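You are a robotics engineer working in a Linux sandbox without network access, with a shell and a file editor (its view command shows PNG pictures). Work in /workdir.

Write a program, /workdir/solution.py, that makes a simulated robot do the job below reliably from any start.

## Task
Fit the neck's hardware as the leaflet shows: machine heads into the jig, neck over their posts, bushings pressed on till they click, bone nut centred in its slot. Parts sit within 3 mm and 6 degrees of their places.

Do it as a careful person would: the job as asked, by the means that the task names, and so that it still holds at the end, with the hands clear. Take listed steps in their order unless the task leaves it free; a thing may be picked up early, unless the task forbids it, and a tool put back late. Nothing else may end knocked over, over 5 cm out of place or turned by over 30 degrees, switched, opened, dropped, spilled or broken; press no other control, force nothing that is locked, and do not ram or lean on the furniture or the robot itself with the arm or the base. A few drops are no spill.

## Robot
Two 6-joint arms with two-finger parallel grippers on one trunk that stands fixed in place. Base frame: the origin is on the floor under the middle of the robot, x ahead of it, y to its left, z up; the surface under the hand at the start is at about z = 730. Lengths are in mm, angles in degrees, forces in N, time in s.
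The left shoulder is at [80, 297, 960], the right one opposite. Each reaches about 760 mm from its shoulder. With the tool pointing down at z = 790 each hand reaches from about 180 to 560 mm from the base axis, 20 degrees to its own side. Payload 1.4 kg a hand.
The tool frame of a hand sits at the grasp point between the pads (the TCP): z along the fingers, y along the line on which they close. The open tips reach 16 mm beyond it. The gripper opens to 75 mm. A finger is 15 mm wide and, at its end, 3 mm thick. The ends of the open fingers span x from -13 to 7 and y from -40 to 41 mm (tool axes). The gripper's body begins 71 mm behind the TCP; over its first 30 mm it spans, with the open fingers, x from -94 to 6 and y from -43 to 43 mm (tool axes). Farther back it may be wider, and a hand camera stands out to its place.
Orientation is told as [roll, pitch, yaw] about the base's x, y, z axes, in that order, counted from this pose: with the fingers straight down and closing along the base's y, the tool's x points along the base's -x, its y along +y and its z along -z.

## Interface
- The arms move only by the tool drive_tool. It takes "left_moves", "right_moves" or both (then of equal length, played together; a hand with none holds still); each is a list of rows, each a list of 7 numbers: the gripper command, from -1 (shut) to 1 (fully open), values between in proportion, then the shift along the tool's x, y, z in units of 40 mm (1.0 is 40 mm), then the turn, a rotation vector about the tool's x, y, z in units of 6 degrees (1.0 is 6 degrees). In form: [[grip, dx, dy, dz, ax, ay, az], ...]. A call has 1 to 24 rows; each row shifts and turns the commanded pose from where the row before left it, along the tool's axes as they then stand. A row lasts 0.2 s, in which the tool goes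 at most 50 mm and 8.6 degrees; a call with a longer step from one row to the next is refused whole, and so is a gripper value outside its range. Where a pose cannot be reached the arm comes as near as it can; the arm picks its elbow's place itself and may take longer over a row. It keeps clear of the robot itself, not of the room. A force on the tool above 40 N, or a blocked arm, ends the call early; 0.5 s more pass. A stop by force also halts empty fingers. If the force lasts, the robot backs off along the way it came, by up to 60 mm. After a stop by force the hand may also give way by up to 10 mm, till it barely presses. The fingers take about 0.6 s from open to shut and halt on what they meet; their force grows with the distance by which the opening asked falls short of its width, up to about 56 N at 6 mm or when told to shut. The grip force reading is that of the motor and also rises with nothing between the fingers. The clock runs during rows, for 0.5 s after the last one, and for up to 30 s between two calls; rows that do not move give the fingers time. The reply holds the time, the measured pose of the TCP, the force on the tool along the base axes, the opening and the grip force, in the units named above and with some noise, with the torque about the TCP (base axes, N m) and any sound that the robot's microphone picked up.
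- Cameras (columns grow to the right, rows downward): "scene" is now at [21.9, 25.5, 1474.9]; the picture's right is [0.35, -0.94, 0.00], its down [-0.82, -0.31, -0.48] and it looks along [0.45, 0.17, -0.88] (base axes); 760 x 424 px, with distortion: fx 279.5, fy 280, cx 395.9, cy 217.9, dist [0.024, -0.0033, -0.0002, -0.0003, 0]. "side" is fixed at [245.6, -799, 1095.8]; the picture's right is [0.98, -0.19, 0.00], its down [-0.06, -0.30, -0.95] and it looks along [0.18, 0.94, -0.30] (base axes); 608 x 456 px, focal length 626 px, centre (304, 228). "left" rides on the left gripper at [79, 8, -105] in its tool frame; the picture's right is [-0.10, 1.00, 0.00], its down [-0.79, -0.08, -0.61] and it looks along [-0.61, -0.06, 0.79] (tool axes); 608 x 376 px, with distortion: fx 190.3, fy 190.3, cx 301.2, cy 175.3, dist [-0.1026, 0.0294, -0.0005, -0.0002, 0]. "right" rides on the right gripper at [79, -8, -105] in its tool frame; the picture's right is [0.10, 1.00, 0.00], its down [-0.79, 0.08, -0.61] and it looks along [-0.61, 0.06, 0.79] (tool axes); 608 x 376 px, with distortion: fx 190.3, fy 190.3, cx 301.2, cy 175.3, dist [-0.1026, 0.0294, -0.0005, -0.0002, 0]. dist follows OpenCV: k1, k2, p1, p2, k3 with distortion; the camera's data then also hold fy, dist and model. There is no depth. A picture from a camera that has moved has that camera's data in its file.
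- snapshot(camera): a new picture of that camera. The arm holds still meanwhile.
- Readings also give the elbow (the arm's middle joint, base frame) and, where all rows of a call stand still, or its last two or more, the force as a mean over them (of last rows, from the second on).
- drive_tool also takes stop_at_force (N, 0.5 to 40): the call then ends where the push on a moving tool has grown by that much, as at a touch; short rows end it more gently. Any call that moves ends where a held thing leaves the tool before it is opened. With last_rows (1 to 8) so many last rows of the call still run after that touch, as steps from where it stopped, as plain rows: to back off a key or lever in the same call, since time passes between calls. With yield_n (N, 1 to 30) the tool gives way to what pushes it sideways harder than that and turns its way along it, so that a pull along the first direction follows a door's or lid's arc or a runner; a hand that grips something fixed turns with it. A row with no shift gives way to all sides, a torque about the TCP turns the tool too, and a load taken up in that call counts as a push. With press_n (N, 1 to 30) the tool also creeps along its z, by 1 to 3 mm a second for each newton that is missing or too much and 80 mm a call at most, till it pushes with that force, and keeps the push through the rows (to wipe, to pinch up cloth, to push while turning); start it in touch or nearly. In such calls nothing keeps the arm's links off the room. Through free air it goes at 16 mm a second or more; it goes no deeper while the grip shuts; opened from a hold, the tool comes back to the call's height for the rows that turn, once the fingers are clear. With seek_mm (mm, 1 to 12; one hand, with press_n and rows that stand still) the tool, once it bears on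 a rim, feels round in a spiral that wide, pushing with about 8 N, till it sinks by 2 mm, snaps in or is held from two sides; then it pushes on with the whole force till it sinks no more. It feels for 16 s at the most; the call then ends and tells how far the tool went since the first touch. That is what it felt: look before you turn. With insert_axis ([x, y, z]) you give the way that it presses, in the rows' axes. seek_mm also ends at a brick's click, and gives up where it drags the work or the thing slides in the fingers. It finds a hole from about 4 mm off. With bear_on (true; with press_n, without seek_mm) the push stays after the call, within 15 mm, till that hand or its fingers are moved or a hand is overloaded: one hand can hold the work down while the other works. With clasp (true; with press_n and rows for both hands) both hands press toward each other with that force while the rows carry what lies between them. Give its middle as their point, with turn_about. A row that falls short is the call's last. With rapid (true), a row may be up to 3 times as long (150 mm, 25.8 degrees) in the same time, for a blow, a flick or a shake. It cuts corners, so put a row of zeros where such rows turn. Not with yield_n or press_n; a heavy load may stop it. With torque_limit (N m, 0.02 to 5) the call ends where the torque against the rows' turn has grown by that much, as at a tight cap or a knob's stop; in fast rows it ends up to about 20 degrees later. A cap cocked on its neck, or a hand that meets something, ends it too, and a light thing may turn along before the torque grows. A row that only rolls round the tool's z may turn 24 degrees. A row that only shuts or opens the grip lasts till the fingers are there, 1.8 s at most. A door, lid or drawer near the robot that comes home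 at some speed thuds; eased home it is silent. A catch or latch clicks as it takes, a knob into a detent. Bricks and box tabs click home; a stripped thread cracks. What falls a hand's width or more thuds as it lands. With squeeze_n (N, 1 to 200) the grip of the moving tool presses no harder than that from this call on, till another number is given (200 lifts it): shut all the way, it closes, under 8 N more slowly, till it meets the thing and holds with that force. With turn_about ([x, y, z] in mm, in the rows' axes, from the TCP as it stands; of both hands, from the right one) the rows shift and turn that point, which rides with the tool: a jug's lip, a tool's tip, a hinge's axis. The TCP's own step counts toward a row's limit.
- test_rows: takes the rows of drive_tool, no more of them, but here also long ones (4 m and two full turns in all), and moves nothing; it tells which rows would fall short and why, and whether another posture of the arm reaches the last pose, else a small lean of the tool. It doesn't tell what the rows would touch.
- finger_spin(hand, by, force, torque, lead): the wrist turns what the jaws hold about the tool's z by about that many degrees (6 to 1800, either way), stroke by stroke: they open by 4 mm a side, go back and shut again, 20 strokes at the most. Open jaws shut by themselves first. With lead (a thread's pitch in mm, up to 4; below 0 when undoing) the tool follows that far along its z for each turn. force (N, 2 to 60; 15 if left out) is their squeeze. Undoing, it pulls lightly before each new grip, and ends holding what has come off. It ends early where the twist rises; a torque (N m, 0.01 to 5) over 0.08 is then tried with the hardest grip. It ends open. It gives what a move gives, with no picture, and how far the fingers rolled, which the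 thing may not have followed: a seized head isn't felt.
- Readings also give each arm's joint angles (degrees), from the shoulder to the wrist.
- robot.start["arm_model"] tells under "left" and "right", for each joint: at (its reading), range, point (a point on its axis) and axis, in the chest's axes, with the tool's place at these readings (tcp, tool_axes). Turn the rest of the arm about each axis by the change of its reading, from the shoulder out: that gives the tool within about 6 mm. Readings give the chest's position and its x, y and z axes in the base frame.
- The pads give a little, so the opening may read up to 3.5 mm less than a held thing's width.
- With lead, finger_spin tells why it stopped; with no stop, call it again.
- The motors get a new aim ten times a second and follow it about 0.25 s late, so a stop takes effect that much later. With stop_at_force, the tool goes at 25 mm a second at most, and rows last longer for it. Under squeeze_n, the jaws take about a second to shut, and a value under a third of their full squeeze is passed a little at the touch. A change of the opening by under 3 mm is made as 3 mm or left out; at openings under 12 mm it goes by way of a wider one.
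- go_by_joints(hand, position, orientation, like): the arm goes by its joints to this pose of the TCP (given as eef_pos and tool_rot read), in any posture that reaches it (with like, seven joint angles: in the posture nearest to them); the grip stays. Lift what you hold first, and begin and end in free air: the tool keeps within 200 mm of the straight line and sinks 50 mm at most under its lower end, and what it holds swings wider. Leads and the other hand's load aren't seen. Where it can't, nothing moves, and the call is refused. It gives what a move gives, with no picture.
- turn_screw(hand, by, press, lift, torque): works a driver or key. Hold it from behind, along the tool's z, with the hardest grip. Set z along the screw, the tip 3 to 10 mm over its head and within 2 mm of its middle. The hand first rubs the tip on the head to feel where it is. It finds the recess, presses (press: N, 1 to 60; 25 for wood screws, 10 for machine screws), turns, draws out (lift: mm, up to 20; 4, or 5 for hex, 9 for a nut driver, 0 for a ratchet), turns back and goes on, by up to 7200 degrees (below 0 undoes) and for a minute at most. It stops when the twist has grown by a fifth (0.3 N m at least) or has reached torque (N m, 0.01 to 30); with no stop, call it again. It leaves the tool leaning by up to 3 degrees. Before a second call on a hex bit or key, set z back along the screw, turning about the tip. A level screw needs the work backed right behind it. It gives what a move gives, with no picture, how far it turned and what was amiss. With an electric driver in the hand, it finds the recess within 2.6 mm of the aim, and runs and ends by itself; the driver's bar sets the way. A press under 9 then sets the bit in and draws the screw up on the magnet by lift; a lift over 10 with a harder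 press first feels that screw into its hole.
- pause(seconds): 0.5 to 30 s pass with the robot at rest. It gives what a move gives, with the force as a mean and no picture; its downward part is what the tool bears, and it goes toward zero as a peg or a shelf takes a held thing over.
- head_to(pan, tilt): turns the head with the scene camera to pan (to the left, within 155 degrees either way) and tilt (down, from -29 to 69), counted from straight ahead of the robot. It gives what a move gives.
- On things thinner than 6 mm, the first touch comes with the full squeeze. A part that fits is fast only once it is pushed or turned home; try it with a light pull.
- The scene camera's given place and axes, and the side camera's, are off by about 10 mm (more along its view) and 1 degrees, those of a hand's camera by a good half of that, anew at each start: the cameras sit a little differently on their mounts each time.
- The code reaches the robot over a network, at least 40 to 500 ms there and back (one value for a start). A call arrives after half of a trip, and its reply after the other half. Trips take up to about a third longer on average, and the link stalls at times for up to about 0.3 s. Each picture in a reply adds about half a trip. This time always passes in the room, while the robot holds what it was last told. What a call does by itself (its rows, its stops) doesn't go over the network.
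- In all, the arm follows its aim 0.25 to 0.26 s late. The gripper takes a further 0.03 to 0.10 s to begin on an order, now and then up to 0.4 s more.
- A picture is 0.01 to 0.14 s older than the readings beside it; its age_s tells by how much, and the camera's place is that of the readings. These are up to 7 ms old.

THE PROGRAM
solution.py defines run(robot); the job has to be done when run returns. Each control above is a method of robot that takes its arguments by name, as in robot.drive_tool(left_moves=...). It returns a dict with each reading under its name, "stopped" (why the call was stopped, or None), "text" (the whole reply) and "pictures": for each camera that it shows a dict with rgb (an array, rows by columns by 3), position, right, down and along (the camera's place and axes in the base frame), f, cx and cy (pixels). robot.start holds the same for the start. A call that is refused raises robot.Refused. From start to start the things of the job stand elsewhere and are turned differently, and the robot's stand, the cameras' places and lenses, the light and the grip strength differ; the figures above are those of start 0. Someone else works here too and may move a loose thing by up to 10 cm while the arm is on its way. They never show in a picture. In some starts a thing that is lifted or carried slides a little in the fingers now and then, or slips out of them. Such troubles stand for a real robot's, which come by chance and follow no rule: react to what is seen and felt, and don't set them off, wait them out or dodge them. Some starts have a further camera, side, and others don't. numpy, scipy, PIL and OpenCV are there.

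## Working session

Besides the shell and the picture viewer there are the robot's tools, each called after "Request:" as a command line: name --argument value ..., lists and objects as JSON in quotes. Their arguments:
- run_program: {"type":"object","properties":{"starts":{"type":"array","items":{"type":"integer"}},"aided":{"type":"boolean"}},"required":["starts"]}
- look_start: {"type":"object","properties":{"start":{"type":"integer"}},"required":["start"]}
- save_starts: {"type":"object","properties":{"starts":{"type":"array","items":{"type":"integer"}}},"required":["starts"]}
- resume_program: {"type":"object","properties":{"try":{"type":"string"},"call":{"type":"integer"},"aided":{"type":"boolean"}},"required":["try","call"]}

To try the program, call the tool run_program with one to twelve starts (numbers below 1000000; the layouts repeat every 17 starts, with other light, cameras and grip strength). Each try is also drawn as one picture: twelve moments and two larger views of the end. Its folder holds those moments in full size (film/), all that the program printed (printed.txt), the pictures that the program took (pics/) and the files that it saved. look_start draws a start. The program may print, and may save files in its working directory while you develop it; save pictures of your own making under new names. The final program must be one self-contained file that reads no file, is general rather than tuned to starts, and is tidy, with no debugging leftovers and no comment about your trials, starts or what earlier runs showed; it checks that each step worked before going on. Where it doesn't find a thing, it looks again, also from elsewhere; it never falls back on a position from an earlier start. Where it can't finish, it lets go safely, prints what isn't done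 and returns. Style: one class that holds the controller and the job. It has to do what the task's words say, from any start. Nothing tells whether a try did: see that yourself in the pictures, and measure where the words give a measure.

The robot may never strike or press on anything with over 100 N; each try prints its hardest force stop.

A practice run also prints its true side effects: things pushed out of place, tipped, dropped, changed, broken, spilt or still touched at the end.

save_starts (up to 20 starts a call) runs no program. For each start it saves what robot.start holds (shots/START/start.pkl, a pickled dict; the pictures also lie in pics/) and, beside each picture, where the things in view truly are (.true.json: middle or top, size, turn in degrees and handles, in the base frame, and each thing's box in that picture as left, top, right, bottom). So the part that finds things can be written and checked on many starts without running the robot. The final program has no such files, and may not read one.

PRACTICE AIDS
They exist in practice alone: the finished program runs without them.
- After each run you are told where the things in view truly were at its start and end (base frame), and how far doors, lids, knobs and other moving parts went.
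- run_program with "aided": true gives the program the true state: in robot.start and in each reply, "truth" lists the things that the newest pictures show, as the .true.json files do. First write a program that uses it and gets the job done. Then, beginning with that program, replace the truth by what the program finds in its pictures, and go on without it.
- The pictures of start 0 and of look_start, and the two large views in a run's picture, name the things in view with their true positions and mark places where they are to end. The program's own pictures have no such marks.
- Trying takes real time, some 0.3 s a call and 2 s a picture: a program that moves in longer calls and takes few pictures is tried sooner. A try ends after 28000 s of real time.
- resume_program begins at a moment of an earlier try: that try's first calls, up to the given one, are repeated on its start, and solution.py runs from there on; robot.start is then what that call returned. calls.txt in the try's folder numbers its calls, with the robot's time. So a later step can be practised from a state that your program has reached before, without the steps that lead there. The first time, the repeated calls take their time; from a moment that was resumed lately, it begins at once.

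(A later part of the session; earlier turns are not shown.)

Request:
run_program --starts '[0,8,16]' --aided true

```text
start 0: the program ran to its end; ended at 42 s after 15 calls; force stops 0; side effects: none; picture: runs/018_start0/film.png
truly, at the start (base frame, mm): maple guitar neck middle [276.0, 147.0, 765.0], turned -90.0 degrees; treble machine head middle [370.0, 77.0, 757.0], turned -86.0 degrees; treble machine head middle [370.0, 26.0, 757.0], turned -95.0 degrees; treble machine head middle [302.0, -215.0, 757.0], turned -4.0 degrees; bass machine head middle [370.0, -80.0, 757.0], turned -86.0 degrees; bass machine head middle [363.0, -249.0, 750.0], turned 171.0 degrees; bass machine head middle [370.0, -187.0, 757.0], turned -88.0 degrees; bone string nut middle [373.0, 270.0, 752.0], turned -90.0 degrees; brass bushing middle [352.0, 212.0, 752.0], turned 90.0 degrees; brass bushing middle [352.0, 172.0, 752.0], turned 90.0 degrees; brass bushing middle [352.0, 132.0, 752.0], turned 90.0 degrees; brass bushing middle [394.0, 212.0, 752.0], turned 90.0 degrees; brass bushing middle [394.0, 172.0, 752.0], turned 90.0 degrees; brass bushing middle [394.0, 132.0, 752.0], turned 90.0 degrees; green job board middle [394.0, 150.0, 741.0], turned -90.0 degrees; headstock jig middle [490.0, 156.0, 758.0], turned -90.0 degrees
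truly, at the end (base frame, mm): maple guitar neck middle [276.0, 147.0, 765.0], turned -90.0 degrees; treble machine head middle [370.0, 77.0, 757.0], turned -86.0 degrees; treble machine head middle [370.0, 26.0, 757.0], turned -95.0 degrees; treble machine head middle [302.0, -215.0, 757.0], turned -4.0 degrees; bass machine head middle [370.0, -80.0, 757.0], turned -86.0 degrees; bass machine head middle [363.0, -249.0, 750.0], turned 171.0 degrees; bass machine head middle [370.0, -187.0, 757.0], turned -88.0 degrees; bone string nut middle [373.0, 270.0, 752.0], turned -90.0 degrees; brass bushing middle [352.0, 212.0, 752.0], turned 90.0 degrees; brass bushing middle [352.0, 172.0, 752.0], turned 90.0 degrees; brass bushing middle [352.0, 132.0, 752.0], turned 90.0 degrees; brass bushing middle [394.0, 212.0, 752.0], turned 90.0 degrees; brass bushing middle [394.0, 172.0, 752.0], turned 90.0 degrees; brass bushing middle [394.0, 132.0, 752.0], turned 90.0 degrees; green job board middle [394.0, 150.0, 741.0], turned -90.0 degrees; headstock jig middle [490.0, 156.0, 758.0], turned -90.0 degrees

start 8: the program ran to its end; ended at 42 s after 15 calls; force stops 0; side effects: none; picture: runs/018_start8/film.png
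truly, at the start (base frame, mm): maple guitar neck middle [426.0, 247.0, 765.0], turned -90.0 degrees; treble machine head middle [507.0, 181.0, 757.0], turned 125.0 degrees; treble machine head middle [520.0, 126.0, 757.0], turned -95.0 degrees; treble machine head middle [547.0, 57.0, 757.0], turned -134.0 degrees; bass machine head middle [435.0, -141.0, 752.0], turned -145.0 degrees; bass machine head middle [505.0, -41.0, 757.0], turned -29.0 degrees; bass machine head middle [502.0, -115.0, 757.0], turned -135.0 degrees; bone string nut middle [523.0, 370.0, 752.0], turned -90.0 degrees; brass bushing middle [502.0, 312.0, 752.0], turned 90.0 degrees; brass bushing middle [502.0, 272.0, 752.0], turned 90.0 degrees; brass bushing middle [502.0, 232.0, 752.0], turned 90.0 degrees; brass bushing middle [544.0, 312.0, 752.0], turned 90.0 degrees; brass bushing middle [544.0, 272.0, 752.0], turned 90.0 degrees; brass bushing middle [544.0, 232.0, 752.0], turned 90.0 degrees; green job board middle [544.0, 250.0, 741.0], turned -90.0 degrees; headstock jig middle [640.0, 256.0, 758.0], turned -90.0 degrees
truly, at the end (base frame, mm): maple guitar neck middle [426.0, 247.0, 765.0], turned -90.0 degrees; treble machine head middle [507.0, 181.0, 757.0], turned 125.0 degrees; treble machine head middle [520.0, 126.0, 757.0], turned -95.0 degrees; treble machine head middle [547.0, 57.0, 757.0], turned -134.0 degrees; bass machine head middle [435.0, -141.0, 752.0], turned -145.0 degrees; bass machine head middle [505.0, -41.0, 757.0], turned -29.0 degrees; bass machine head middle [502.0, -115.0, 757.0], turned -135.0 degrees; bone string nut middle [523.0, 370.0, 752.0], turned -90.0 degrees; brass bushing middle [502.0, 312.0, 752.0], turned 90.0 degrees; brass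 bushing middle [502.0, 272.0, 752.0], turned 90.0 degrees; brass bushing middle [502.0, 232.0, 752.0], turned 90.0 degrees; brass bushing middle [544.0, 312.0, 752.0], turned 90.0 degrees; brass bushing middle [544.0, 272.0, 752.0], turned 90.0 degrees; brass bushing middle [544.0, 232.0, 752.0], turned 90.0 degrees; green job board middle [544.0, 250.0, 741.0], turned -90.0 degrees; headstock jig middle [640.0, 256.0, 758.0], turned -90.0 degrees

start 16: the program ran to its end; ended at 44 s after 18 calls; force stops 0; side effects: none; picture: runs/018_start16/film.png
truly, at the start (base frame, mm): maple guitar neck middle [376.0, 47.0, 765.0], turned -90.0 degrees; treble machine head middle [470.0, -23.0, 757.0], turned -86.0 degrees; treble machine head middle [470.0, -74.0, 757.0], turned -95.0 degrees; treble machine head middle [458.0, -272.0, 757.0], turned -97.0 degrees; bass machine head middle [470.0, -180.0, 757.0], turned -86.0 degrees; bass machine head middle [366.0, -320.0, 757.0], turned 134.0 degrees; bass machine head middle [467.0, -329.0, 752.0], turned 3.0 degrees; bone string nut middle [473.0, 170.0, 752.0], turned -90.0 degrees; brass bushing middle [452.0, 112.0, 752.0], turned 90.0 degrees; brass bushing middle [452.0, 72.0, 752.0], turned 90.0 degrees; brass bushing middle [452.0, 32.0, 752.0], turned 90.0 degrees; brass bushing middle [494.0, 112.0, 752.0], turned 90.0 degrees; brass bushing middle [494.0, 72.0, 752.0], turned 90.0 degrees; brass bushing middle [494.0, 32.0, 752.0], turned 90.0 degrees; green job board middle [494.0, 50.0, 741.0], turned -90.0 degrees; headstock jig middle [590.0, 56.0, 758.0], turned -90.0 degrees
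truly, at the end (base frame, mm): maple guitar neck middle [376.0, 47.0, 765.0], turned -90.0 degrees; treble machine head middle [470.0, -23.0, 757.0], turned -86.0 degrees; treble machine head middle [470.0, -74.0, 757.0], turned -95.0 degrees; treble machine head middle [458.0, -272.0, 757.0], turned -97.0 degrees; bass machine head middle [470.0, -180.0, 757.0], turned -86.0 degrees; bass machine head middle [366.0, -320.0, 757.0], turned 134.0 degrees; bass machine head middle [467.0, -329.0, 752.0], turned 3.0 degrees; bone string nut middle [473.0, 170.0, 752.0], turned -90.0 degrees; brass bushing middle [452.0, 112.0, 752.0], turned 90.0 degrees; brass bushing middle [452.0, 72.0, 752.0], turned 90.0 degrees; brass bushing middle [452.0, 32.0, 752.0], turned 90.0 degrees; brass bushing middle [494.0, 112.0, 752.0], turned 90.0 degrees; brass bushing middle [494.0, 72.0, 752.0], turned 90.0 degrees; brass bushing middle [494.0, 32.0, 752.0], turned 90.0 degrees; green job board middle [494.0, 50.0, 741.0], turned -90.0 degrees; headstock jig middle [590.0, 56.0, 758.0], turned -90.0 degrees
```

```bash
cd /workdir; grep -v "match [tb][ra][es]" runs/018_start0/log.txt | cut -c1-200; for s in 8 16; do grep -E "FOUND|cpu |choose.*False|Error|VIEW|match boar" runs/018_start$s/log.txt | cut -c1-200; done
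```

```text
VIEW 0 left t=0.0 call=0 cpu=0 [348.4 244.9 955.2 y-0 t0]
    match left0 [1.] [278.] surp 2.3 [-4.49  0.41 -9.3  -0.13 -0.11  0.07]
VIEW 1 right t=1.2 call=1 cpu=0 [312.8 -107.3 956.8 y1 t-0]
    match righ2 [0.97] [282.] surp 2.5 [14.07  0.24 -7.88 -0.09  0.42  0.03]
    moved 9 short [-0.15  0.1  -0.14 -0.11  0.02  0.15] [ 0.7  1.1 -0.1] F [0.2, -0.5, 0.4]
    moved 14 short [-0.13  0.01  0.06  0.19 -0.32 -0.04] [-0.9  0.7 -0.1] F [-1.0, 0.2, 0.2]
VIEW 2 scene t=9.9 call=5 cpu=1 [0.0 0.0 0.0 y-180 t-0]
    match boar5 [0.95] [419.] surp 1.4 [-10.6   -4.32  19.22   0.14  -0.92   0.14]
    match boar5 neck7 [0.95 0.8 ] [421. 582.] surp 0.8 [ 0.09 -0.03  0.44  0.01  0.    0.01]
    match boar5 jig6 [0.95 0.97] [ 422. 1186.] surp 1.0 [-0.57  0.06  0.23 -0.   -0.22  0.01]
    moved 13 short [ 0.08  0.5  -0.32 -0.41  0.56 -0.1 ] [ 2.9  0.1 -2.3] F [-0.1, 0.6, 0.4]
VIEW 3 right t=17.6 call=8 cpu=4 [368.2 -154.6 862.2 y30 t-5]
    match boar5 jig6 neck7 [0.9  0.98 0.63] [ 522. 1148.  931.] surp 2.2 [ 1.16 -4.86  2.08  0.84 -0.63  0.35]
   choose bass9 True [-40.3 -335.0 -0.0 y1.8 l0.0] err [-2.4  8.8  1.3] true bass [370.0, -187.0, 757.0] y-88.0 l0
   choose treb10 True [-92.7 -348.7 0.0 y-94.4 l1.8] err [-2.3  7.6  1.5] true treb [302.0, -215.0, 757.0] y-4.0 l0
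   choose bass11 True [-40.4 -229.3 0.0 y5.0 l0.0] err [-4.1  8.4  1.3] true bass [370.0, -80.0, 757.0] y-86.0 l0
   choose bass12 False [-40.1 -335.8 21.4 y179.3 l20.0] 
   choose bass12 False [-39.8 -335.3 21.4 y-173.1 l20.0] 
   choose bass12 False [-42.7 -336.5 24.1 y89.6 l20.0] 
   choose bass12 False [-93.3 -349.0 22.0 y14.4 l20.0] 
   choose bass12 False [-91.7 -351.7 21.7 y66.9 l20.0] 
   choose bass12 True [-29.0 -379.0 -2.8 y-103.2 l10.4] err [-3.3 10.2  3.3] true bass [363.0, -249.0, 750.0] y171.0 l18
   choose bass13 False [62.0 -283.8 21.9 y-98.1 l20.0] 
   choose bass13 False [60.6 -284.7 25.3 y-90.3 l20.0] 
   choose bass13 False [-14.2 -235.4 10.0 y-15.7 l20.0] 
   choose bass13 False [-11.8 -237.5 9.8 y59.1 l20.0] 
   choose bass13 True [-41.0 -244.4 22.5 y95.3 l12.2] err [-21.5  13.   20.2] true bass [370.0, -80.0, 757.0] y-86.0 l0
   choose bass14 False [-88.8 -350.0 36.8 y149.2 l20.0] 
    match bush15 [0.39] [35.] surp 0.9 [-1.87 -1.11 -0.37  0.    0.02 -0.  ]
   choose bush15 False [51.4 -310.5 8.0 y0.0 l0.0] 
    match bush15 [0.21] [28.] surp 0.3 [ 0.67  0.31  0.19 -0.01 -0.    0.  ]
   choose bush15 False [46.9 -231.0 8.0 y0.0 l0.0] 
    match bush15 [0.05] [31.] surp 0.4 [-0.16  1.04  0.11 -0.01 -0.   -0.  ]
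   choose bush15 False [46.9 -258.0 8.0 y0.0 l0.0] 
    match bush15 [0.02] [29.] surp 0.2 [ 0.01  0.54  0.05 -0.01  0.    0.  ]
   choose bush15 False [46.9 -286.5 8.0 y0.0 l0.0] 
    match bush15 [0.] [13.] surp 0.0 [-0. -0.  0.  0. -0.  0.]
   choose bush15 False [97.9 -309.0 8.0 y0.0 l0.0] 
    match bush15 [0.11] [15.] surp 0.5 [-1.12  0.26 -0.15 -0.   -0.02 -0.  ]
   choose bush15 False [52.9 -183.0 8.0 y0.0 l0.0] 
    match nut8 [0.57] [41.] surp 0.7 [ 1.18  0.77  0.53  0.   -0.02  0.52]
    match nut8 [0.57] [41.] surp 0.7 [ 1.18  0.77  0.53  0.   -0.02  0.52]
   choose nut8 True [93.2 -261.2 8.5 y0.5 l0.0] err [ 110.9 -371.4    1.3] true bone [373.0, 270.0, 752.0] y-90.0 l0
    moved 6 short [ 0.07 -0.1   0.04  0.    0.11  0.02] [-0.1  0.1  0.6] F [-0.5, 0.1, -0.4]
VIEW 4 right t=30.1 call=11 cpu=13 [359.8 -32.1 859.2 y45 t-0]
    match boar5 jig6 neck7 [1.   1.   0.72] [ 532. 1277.  679.] surp 2.4 [ 1.06  4.36  3.14  0.6  -0.25 -0.02]
   choose treb14 True [-7.9 -123.5 -0.0 y174.3 l0.0] err [-0.1  0.1  0.5] true treb [370.0, 26.0, 757.0] y-95.0 l0
    match bush15 [0.11] [44.] surp 3.1 [-7.14 -2.6  -1.21  0.04 -0.1  -0.  ]
   choose bush15 False [51.4 -306.5 8.0 y0.0 l0.0] 
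    match bush15 unseen
   choose bush15 False [-88.1 -252.5 8.0 y0.0 l0.0] 
    match bush15 [0.04] [35.] surp 0.2 [ 0.19  0.45  0.05  0.   -0.    0.  ]
   choose bush15 False [48.4 -221.0 8.0 y0.0 l0.0] 
    match bush15 [0.15] [38.] surp 0.6 [ 1.46 -0.47  0.01 -0.    0.02  0.  ]
   choose bush15 False [-43.1 -132.5 8.0 y0.0 l0.0] 
    match bush15 [0.11] [34.] surp 2.1 [-4.97 -1.12 -1.03  0.02 -0.06 -0.  ]
   choose bush15 False [48.4 -258.5 8.0 y0.0 l0.0] 
    match bush15 [0.08] [36.] surp 2.0 [-4.58  1.15 -1.05 -0.01 -0.06 -0.  ]
   choose bush15 False [48.4 -284.0 8.0 y0.0 l0.0] 
    match bush15 [0.] [19.] surp 0.0 [ 0. -0.  0.  0.  0.  0.]
   choose bush15 False [93.4 -308.0 8.0 y0.0 l0.0] 
    match bush15 [0.22] [24.] surp 0.8 [-1.84  0.21 -0.34  0.    0.   -0.  ]
   choose bush15 False [51.4 -180.5 8.0 y0.0 l0.0] 
    match bush15 unseen
   choose bush15 False [76.9 -308.0 8.0 y0.0 l0.0] 
    match bush15 [0.48] [50.] surp 0.5 [ 0.97  0.78  0.21 -0.01 -0.01  0.  ]
   choose bush15 False [-10.1 -230.0 8.0 y0.0 l0.0] 
    match bush15 unseen
   choose bush15 False [-88.1 -195.5 8.0 y0.0 l0.0] 
    moved 17 short [-0.07 -0.25  0.01 -0.13 -0.64  0.02] [1.2 1.1 1. ] F [-1.5, 0.4, 0.7]
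    moved 15 short [ 0.17  0.04  0.33 -0.55  0.07 -0.08] [-0.1 -0.9 -1.9] F [-0.6, 0.3, -0.1]
VIEW 5 left t=42.0 call=15 cpu=15 [363.8 93.5 862.2 y-30 t-5]
    match boar5 jig6 neck7 [0.92 0.95 0.81] [ 657. 1320.  789.] surp 1.6 [  5.7  -20.81  -5.58  -2.81  -0.47   0.59]
    match bush15 [1.] [55.] surp 0.3 [ 0.76  0.1   0.03 -0.01  0.01 -0.  ]
    match bush15 [1.] [55.] surp 0.3 [ 0.76  0.1   0.03 -0.01  0.01 -0.  ]
   choose bush15 True [-42.4 62.1 8.0 y-0.0 l0.0] err [-0.4  0.1  0. ] true bras [352.0, 212.0, 752.0] y90.0 l0
    match bush16 [1.] [49.] surp 0.3 [ 0.6  -0.27  0.03 -0.01  0.01 -0.  ]
    match bush16 [1.] [49.] surp 0.3 [ 0.6  -0.27  0.03 -0.01  0.01 -0.  ]
   choose bush16 True [-0.6 -17.8 8.0 y-0.0 l0.0] err [-0.6  0.2  0. ] true bras [394.0, 132.0, 752.0] y90.0 l0
    match bush17 [1.] [58.] surp 0.3 [ 0.65 -0.37  0.    0.    0.01 -0.  ]
    match bush17 [1.] [58.] surp 0.3 [ 0.65 -0.37  0.    0.    0.01 -0.  ]
   choose bush17 True [-42.5 -17.9 8.0 y-0.0 l0.0] err [-0.5  0.1  0. ] true bras [352.0, 132.0, 752.0] y90.0 l0
    match bush18 [0.85] [52.] surp 0.2 [ 0.55  0.15  0.09 -0.02  0.01 -0.  ]
    match bush18 [0.85] [52.] surp 0.2 [ 0.55  0.15  0.09 -0.02  0.01 -0.  ]
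   choose bush18 True [-0.6 62.2 8.1 y-0.0 l0.0] err [-0.6  0.2  0.1] true bras [394.0, 212.0, 752.0] y90.0 l0
    match bush19 [1.] [49.] surp 0.3 [ 0.48  0.7   0.06 -0.01  0.01 -0.  ]
    match bush19 [1.] [49.] surp 0.3 [ 0.48  0.7   0.06 -0.01  0.01 -0.  ]
   choose bush19 True [-0.7 22.2 8.1 y-0.0 l0.0] err [-0.7  0.2  0.1] true bras [394.0, 172.0, 752.0] y90.0 l0
    match bush20 [1.] [61.] surp 0.3 [ 0.57  0.63  0.07 -0.01  0.01 -0.  ]
    match bush20 [1.] [61.] surp 0.3 [ 0.57  0.63  0.07 -0.01  0.01 -0.  ]
   choose bush20 True [-42.6 22.1 8.1 y-0.0 l0.0] err [-0.6  0.1  0.1] true bras [352.0, 172.0, 752.0] y90.0 l0
FOUND jig6 [96.2 -243.1 -0.1 y0.0 l0.0] err [ 0.2  0.1 -0. ] true head [490.0, 156.0, 758.0] y-90.0 l0
FOUND neck7 [-118.1 -242.9 14.1 y-0.0 l0.0] err [0.  0.3 0.6] true mapl [276.0, 147.0, 765.0] y-90.0 l0
FOUND nut8 [93.3 -261.3 8.5 y0.5 l0.0] err [ 114.3 -381.3    0.5] true bone [373.0, 270.0, 752.0] y-90.0 l0
FOUND bass9 [-40.2 -335.0 -0.0 y1.9 l0.0] err [-0.1  0.5  0.5] true bass [370.0, -187.0, 757.0] y-88.0 l0
FOUND treb10 [-92.6 -348.8 0.0 y-94.4 l1.8] err [-0.4  0.3  0.7] true treb [302.0, -215.0, 757.0] y-4.0 l0
FOUND bass11 [-40.3 -229.3 0.0 y5.1 l0.0] err [-0.2  0.1  0.5] true bass [370.0, -80.0, 757.0] y-86.0 l0
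FOUND bass12 [-28.9 -379.1 -2.8 y-103.2 l10.4] err [-1.8  2.   2.5] true bass [363.0, -249.0, 750.0] y171.0 l18
FOUND bass13 [-40.9 -244.5 22.5 y95.3 l12.2] err [-17.6   5.1  19.4] true bass [370.0, -80.0, 757.0] y-86.0 l0
FOUND treb14 [-7.9 -123.5 -0.0 y174.3 l0.0] err [-0.1  0.1  0.5] true treb [370.0, 26.0, 757.0] y-95.0 l0
FOUND bush15 [-42.5 62.1 8.0 y-0.0 l0.0] err [-0.5  0.1  0. ] true bras [352.0, 212.0, 752.0] y90.0 l0
FOUND bush16 [-0.6 -17.8 8.0 y-0.0 l0.0] err [-0.6  0.2  0. ] true bras [394.0, 132.0, 752.0] y90.0 l0
FOUND bush17 [-42.6 -17.9 8.0 y-0.0 l0.0] err [-0.6  0.1  0. ] true bras [352.0, 132.0, 752.0] y90.0 l0
FOUND bush18 [-0.6 62.1 8.1 y-0.0 l0.0] err [-0.6  0.1  0.1] true bras [394.0, 212.0, 752.0] y90.0 l0
FOUND bush19 [-0.7 22.2 8.1 y-0.0 l0.0] err [-0.7  0.2  0.1] true bras [394.0, 172.0, 752.0] y90.0 l0
FOUND bush20 [-42.6 22.1 8.1 y-0.0 l0.0] err [-0.6  0.1  0.1] true bras [352.0, 172.0, 752.0] y90.0 l0
MARK end call=15 t=42.0
cpu 16.771852818 {'go_by_joints': array([2.  , 0.86]), 'drive_tool': array([6.  , 9.79]), 'snapshot': array([4.  , 2.89]), 'test_rows': array([3.  , 5.14])}
VIEW 0 left t=0.0 call=0 cpu=0 [334.8 253.4 954.8 y-0 t-0]
VIEW 1 right t=1.3 call=1 cpu=0 [270.0 -50.1 954.9 y1 t1]
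VIEW 2 scene t=10.1 call=5 cpu=1 [0.0 0.0 0.0 y-180 t-0]
    match boar5 [0.91] [629.] surp 3.5 [-50.52  18.33  49.21  -0.64  -0.69  -0.45]
    match boar5 neck7 [0.9  0.55] [634. 510.] surp 2.7 [ 0.42  0.26  0.63 -0.01  0.1   0.  ]
    match boar5 neck7 [0.9  0.55] [634. 514.] surp 2.3 [ 0.41  0.25  0.66 -0.02  0.1   0.  ]
    match boar5 jig6 [0.9  0.55] [ 538. 1153.] surp 3.5 [ 0.32 -0.06 -0.56 -0.01  0.02 -0.01]
    match boar5 jig6 [0.9  0.55] [ 538. 1153.] surp 3.1 [ 0.32 -0.07 -0.57 -0.01  0.02 -0.01]
VIEW 3 right t=19.0 call=8 cpu=5 [451.8 -71.1 865.8 y29 t10]
    match boar5 jig6 neck7 [0.1  0.44 0.63] [448. 686. 795.] surp 3.2 [ 3.29 -0.97 -2.99  0.03 -0.92  2.11]
    match boar5 jig6 neck7 [0.17 0.75 0.73] [386. 692. 850.] surp 4.4 [ 1.33  2.19 -6.76  0.49  1.61  2.31]
   choose bass11 False [-35.6 -364.7 22.7 y134.5 l20.0] 
   choose bass11 False [-36.3 -364.0 22.1 y127.0 l20.0] 
   choose bass12 False [-91.5 -386.3 16.0 y126.1 l20.0] 
   choose bass12 False [-91.8 -385.9 16.0 y118.6 l20.0] 
   choose bass12 False [-92.2 -385.0 12.2 y36.9 l20.0] 
   choose bass13 False [-43.8 -324.2 37.8 y158.0 l20.0] 
   choose bass13 False [108.3 -277.2 20.2 y151.7 l20.0] 
   choose bass13 False [15.1 -229.1 25.2 y-53.1 l20.0] 
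   choose bass13 False [95.4 -280.6 28.9 y156.4 l20.0] 
   choose bass13 False [-10.9 -288.7 11.0 y-68.2 l20.0] 
   choose bass13 False [13.7 -229.6 27.2 y-60.6 l20.0] 
   choose bush15 False [-145.1 -343.5 8.0 y0.0 l0.0] 
   choose bush15 False [75.4 -318.0 8.0 y0.0 l0.0] 
   choose bush15 False [-56.6 -306.0 8.0 y0.0 l0.0] 
   choose bush15 False [-83.6 -321.0 8.0 y0.0 l0.0] 
   choose nut8 False [92.0 -269.5 8.0 y0.0 l0.0] 
   choose nut8 False [123.2 -217.1 8.0 y82.5 l0.0] 
   choose nut8 False [25.6 -213.9 8.0 y-37.5 l0.0] 
   choose nut8 False [25.2 -214.6 8.0 y-45.0 l0.0] 
   choose nut8 False [-22.6 -374.8 8.0 y-45.0 l0.0] 
   choose nut8 False [19.1 -196.0 8.0 y37.5 l0.0] 
   choose nut8 False [86.5 -270.4 8.0 y7.5 l0.0] 
   choose nut8 False [90.5 -292.0 8.0 y0.0 l0.0] 
   choose nut8 False [-21.8 -374.2 8.0 y-37.5 l0.0] 
   choose nut8 False [89.5 -292.7 8.0 y7.5 l0.0] 
   choose nut8 False [92.0 -322.0 8.0 y0.0 l0.0] 
VIEW 4 left t=37.4 call=12 cpu=14 [457.3 82.5 866.6 y-30 t10]
    match boar5 jig6 neck7 [0.   0.76 0.82] [244. 905. 763.] surp 2.0 [  7.95  -6.7  -18.8   -2.54   2.49  -0.76]
   choose bush15 False [-7.1 -276.5 8.0 y0.0 l0.0] 
   choose bush15 False [76.9 -309.5 8.0 y0.0 l0.0] 
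   choose bush15 False [103.9 -185.0 8.0 y0.0 l0.0] 
   choose bush15 False [-121.1 -212.0 8.0 y0.0 l0.0] 
   choose bush15 False [78.4 -182.0 8.0 y0.0 l0.0] 
   choose bush15 False [-119.6 -228.5 8.0 y0.0 l0.0] 
   choose bush15 False [-113.6 -324.5 8.0 y0.0 l0.0] 
   choose bush15 False [-118.1 -308.0 8.0 y0.0 l0.0] 
   choose bush15 False [-119.6 -249.5 8.0 y0.0 l0.0] 
   choose bush15 False [85.9 -143.0 8.0 y0.0 l0.0] 
   choose bush15 False [103.9 -311.0 8.0 y0.0 l0.0] 
   choose bush15 False [-118.1 -288.5 8.0 y0.0 l0.0] 
   choose bush15 False [-22.1 -134.0 8.0 y0.0 l0.0] 
   choose bush15 False [-119.6 -267.5 8.0 y0.0 l0.0] 
VIEW 5 left t=42.3 call=15 cpu=16 [470.6 202.5 865.0 y-15 t5]
    match boar5 jig6 neck7 [0.12 0.65 0.81] [ 356.  969. 1089.] surp 3.4 [ 1.03 -1.01  1.08  0.14 -0.2  -0.03]
FOUND jig6 [122.3 -285.5 -0.3 y0.4 l0.0] err [ 24.6 -42.3  -0.3] true head [640.0, 256.0, 758.0] y-90.0 l0
FOUND neck7 [-90.8 -250.3 13.5 y0.4 l0.0] err [25.5 -7.1  0.1] true mapl [426.0, 247.0, 765.0] y-90.0 l0
FOUND nut8 [-16.0 -299.6 8.5 y40.0 l0.0] err [   5.  -419.6    0.5] true bone [523.0, 370.0, 752.0] y-90.0 l0
FOUND bass9 [-25.4 -359.0 0.9 y-42.6 l1.3] err [27.3 -6.4  1.1] true bass [502.0, -115.0, 757.0] y-135.0 l0
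FOUND bass10 [-22.0 -311.5 0.0 y59.9 l0.0] err [26.7 -7.7  0.5] true bass [505.0, -41.0, 757.0] y-29.0 l0
FOUND bass11 [-86.3 -381.7 -9.0 y-53.8 l0.0] err [30.5 -4.8 -3.5] true bass [435.0, -141.0, 752.0] y-145.0 l16
FOUND bass12 [41.8 -210.8 -0.0 y142.6 l0.0] err [27.3 -6.4  0.5] true treb [547.0, 57.0, 757.0] y-134.0 l0
FOUND treb13 [17.3 -129.3 -0.0 y175.1 l0.0] err [25.2 -5.9  0.5] true treb [520.0, 126.0, 757.0] y-95.0 l0
FOUND treb14 [-23.8 -86.7 -0.0 y34.9 l0.0] err [25.2 -6.9  0.5] true treb [507.0, 181.0, 757.0] y125.0 l0
FOUND bush15 [-17.3 15.1 8.1 y-0.0 l0.0] err [-17.3  -6.9   0.1] true bras [544.0, 272.0, 752.0] y90.0 l0
FOUND bush16 [-17.2 -24.9 8.0 y-0.0 l0.0] err [-17.2  -6.9   0. ] true bras [544.0, 232.0, 752.0] y90.0 l0
FOUND bush17 [-17.7 55.2 8.1 y-0.0 l0.0] err [-17.7  -6.7   0.1] true bras [544.0, 312.0, 752.0] y90.0 l0
FOUND bush18 [24.1 55.2 8.5 y-0.0 l0.0] err [24.1 -6.8  0.5] true bras [544.0, 312.0, 752.0] y90.0 l0
FOUND bush19 [24.1 15.3 8.4 y-0.0 l0.0] err [24.1 -6.7  0.4] true bras [544.0, 272.0, 752.0] y90.0 l0
FOUND bush20 [24.6 -24.5 8.2 y-0.0 l0.0] err [24.6 -6.5  0.2] true bras [544.0, 232.0, 752.0] y90.0 l0
cpu 16.854393802 {'go_by_joints': array([2.  , 0.82]), 'drive_tool': array([6.  , 9.68]), 'snapshot': array([4. , 2.7]), 'test_rows': array([3.  , 4.73])}
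VIEW 0 left t=0.0 call=0 cpu=0 [281.1 437.3 999.3 y1 t-0]
VIEW 1 right t=1.2 call=1 cpu=0 [301.1 -140.1 1015.0 y1 t-0]
VIEW 2 scene t=8.8 call=5 cpu=1 [0.0 0.0 0.0 y-180 t-0]
    match boar5 [0.88] [707.] surp 1.2 [ 3.6   3.69 -3.9  -1.01 -0.28 -0.67]
    match boar5 neck7 [0.88 0.84] [707. 561.] surp 1.7 [ 0.05  0.25 -0.05 -0.05 -0.02 -0.03]
    match boar5 jig6 [0.88 0.97] [ 694. 1122.] surp 1.2 [-0.13 -0.01  0.49 -0.   -0.05 -0.01]
VIEW 3 right t=15.9 call=8 cpu=4 [491.0 -264.3 862.5 y-0 t0]
    match boar5 jig6 neck7 [0.93 0.99 0.72] [ 478. 1373.  504.] surp 3.1 [-1.47 -3.24 -1.2  -0.17 -2.02 -2.83]
   choose bass13 False [-45.4 -239.6 24.1 y97.1 l20.0] 
   choose bass14 False [-32.5 -321.9 27.9 y-8.2 l20.0] 
   choose bass14 False [-32.6 -322.1 27.9 y-8.2 l20.0] 
   choose bass14 False [-35.6 -384.4 17.7 y-90.4 l20.0] 
   choose bass14 False [-35.2 -384.1 16.3 y-83.1 l20.0] 
   choose bass14 False [-52.2 -321.1 10.0 y-165.7 l20.0] 
   choose bass14 False [-51.6 -322.8 10.2 y-172.4 l20.0] 
   choose bass14 False [63.2 -284.4 19.0 y96.5 l20.0] 
   choose bass14 False [-16.1 -233.9 10.0 y-15.7 l20.0] 
   choose bush15 False [-113.6 -312.0 8.0 y0.0 l0.0] 
   choose bush15 False [46.9 -255.0 8.0 y0.0 l0.0] 
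   choose bush15 False [46.9 -225.0 8.0 y0.0 l0.0] 
   choose bush15 False [78.4 -373.5 8.0 y0.0 l0.0] 
   choose bush15 False [49.9 -310.5 8.0 y0.0 l0.0] 
   choose bush15 False [46.9 -201.0 8.0 y0.0 l0.0] 
   choose bush15 False [99.4 -375.0 8.0 y0.0 l0.0] 
   choose bush15 False [-11.6 -237.0 8.0 y0.0 l0.0] 
   choose bush15 False [46.9 -268.5 8.0 y0.0 l0.0] 
   choose bush15 False [49.9 -183.0 8.0 y0.0 l0.0] 
   choose nut8 False [61.1 -249.5 8.0 y7.5 l0.0] 
   choose nut8 False [61.8 -249.3 8.0 y15.0 l0.0] 
   choose nut8 False [95.5 -262.0 8.0 y-90.0 l0.0] 
   choose nut8 False [94.9 -260.3 8.0 y82.5 l0.0] 
   choose nut8 False [95.5 -277.0 8.0 y-90.0 l0.0] 
   choose nut8 False [92.0 -298.0 8.0 y0.0 l0.0] 
   choose nut8 False [95.5 -278.5 8.0 y82.5 l0.0] 
   choose nut8 False [80.2 -245.5 8.0 y7.5 l0.0] 
   choose nut8 False [68.0 -187.0 8.0 y0.0 l0.0] 
   choose nut8 False [-41.3 -323.7 8.0 y-15.0 l0.0] 
   choose nut8 False [-27.0 -235.4 8.0 y7.5 l0.0] 
VIEW 4 right t=28.8 call=11 cpu=14 [476.3 -138.8 853.2 y30 t0]
    match boar5 jig6 neck7 [0.98 0.98 0.69] [ 650. 1153. 1104.] surp 4.4 [-2.77  3.13  4.47  0.46 -0.1  -0.03]
   choose bush15 False [49.9 -306.5 8.0 y0.0 l0.0] 
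   choose bush15 False [46.9 -210.5 8.0 y0.0 l0.0] 
   choose bush15 False [46.9 -282.5 8.0 y0.0 l0.0] 
   choose bush15 False [46.9 -261.5 8.0 y0.0 l0.0] 
   choose bush15 False [93.4 -306.5 8.0 y0.0 l0.0] 
   choose bush15 False [46.9 -236.0 8.0 y0.0 l0.0] 
   choose bush15 False [-88.1 -282.5 8.0 y0.0 l0.0] 
   choose bush15 False [-11.6 -231.5 8.0 y0.0 l0.0] 
VIEW 5 right t=33.1 call=14 cpu=15 [457.2 -23.3 855.1 y45 t10]
    match boar5 jig6 neck7 [1.   0.95 0.26] [ 556. 2051.  634.] surp 3.1 [ 0.05  4.06  2.81  0.57 -0.08 -0.2 ]
    match boar5 jig6 neck7 [1.   0.95 0.3 ] [ 556. 2052.  648.] surp 3.0 [ 0.01  4.18  2.92  0.56 -0.07 -0.22]
   choose bush19 False [-43.1 20.0 8.0 y0.0 l0.0] 
   choose bush19 False [-46.1 -127.0 8.0 y0.0 l0.0] 
   choose bush19 False [-46.1 -82.0 8.0 y0.0 l0.0] 
   choose bush19 False [-44.6 60.5 8.0 y0.0 l0.0] 
VIEW 6 left t=44.3 call=18 cpu=17 [459.5 127.8 858.6 y-30 t5]
    match boar5 jig6 neck7 [0.96 0.98 0.67] [ 560. 1292.  975.] surp 1.7 [-1.81 -5.47  2.9  -0.43 -1.42 -1.29]
FOUND jig6 [95.6 -243.0 0.1 y0.0 l0.0] err [-0.5  0.2  0.1] true head [590.0, 56.0, 758.0] y-90.0 l0
FOUND neck7 [-118.8 -242.7 13.5 y-0.0 l0.0] err [-0.7  0.5  0. ] true mapl [376.0, 47.0, 765.0] y-90.0 l0
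FOUND nut8 [-28.0 -236.9 7.9 y0.3 l0.0] err [  -7.  -356.9   -0.1] true bone [473.0, 170.0, 752.0] y-90.0 l0
FOUND treb9 [-20.2 -322.5 -0.0 y172.9 l0.0] err [-0.3 -0.5  0.5] true treb [458.0, -272.0, 757.0] y-97.0 l0
FOUND bass10 [-40.6 -229.1 -0.0 y5.0 l0.0] err [-0.4  0.3  0.5] true bass [470.0, -180.0, 757.0] y-86.0 l0
FOUND bass11 [-29.0 -392.5 -8.8 y90.7 l11.0] err [ 0.3 -1.2 -0.7] true bass [467.0, -329.0, 752.0] y3.0 l10
FOUND treb12 [-28.5 -321.1 21.3 y-99.8 l6.5] err [  6.5 -17.2  19.8] true treb [458.0, -272.0, 757.0] y-97.0 l0
FOUND bass13 [-42.3 -243.7 23.9 y92.3 l19.8] err [-18.    7.6  18. ] true bass [470.0, -180.0, 757.0] y-86.0 l0
FOUND bass14 [61.8 -285.9 22.1 y87.6 l4.6] err [ 88.7 -38.6  21.3] true bass [470.0, -180.0, 757.0] y-86.0 l0
FOUND bush15 [-42.6 -18.6 8.2 y-0.0 l0.0] err [-0.6 -0.6  0.2] true bras [452.0, 32.0, 752.0] y90.0 l0
FOUND bush16 [-0.5 -18.5 8.3 y-0.0 l0.0] err [-0.5 -0.5  0.3] true bras [494.0, 32.0, 752.0] y90.0 l0
FOUND bush17 [-0.5 21.1 8.5 y0.0 l0.0] err [-0.5 -0.9  0.5] true bras [494.0, 72.0, 752.0] y90.0 l0
FOUND bush18 [-0.8 60.7 8.7 y-0.0 l0.0] err [-0.8 -1.3  0.7] true bras [494.0, 112.0, 752.0] y90.0 l0
FOUND bush19 [-42.7 62.0 8.2 y0.0 l0.0] err [-0.7 -0.   0.2] true bras [452.0, 112.0, 752.0] y90.0 l0
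FOUND bush20 [-42.8 22.6 8.9 y0.0 l0.0] err [-0.8  0.6  0.9] true bras [452.0, 72.0, 752.0] y90.0 l0
cpu 17.542948393 {'go_by_joints': array([2.  , 0.84]), 'drive_tool': array([ 7.  , 10.41]), 'snapshot': array([5.  , 3.46]), 'test_rows': array([4.  , 5.31])}
```

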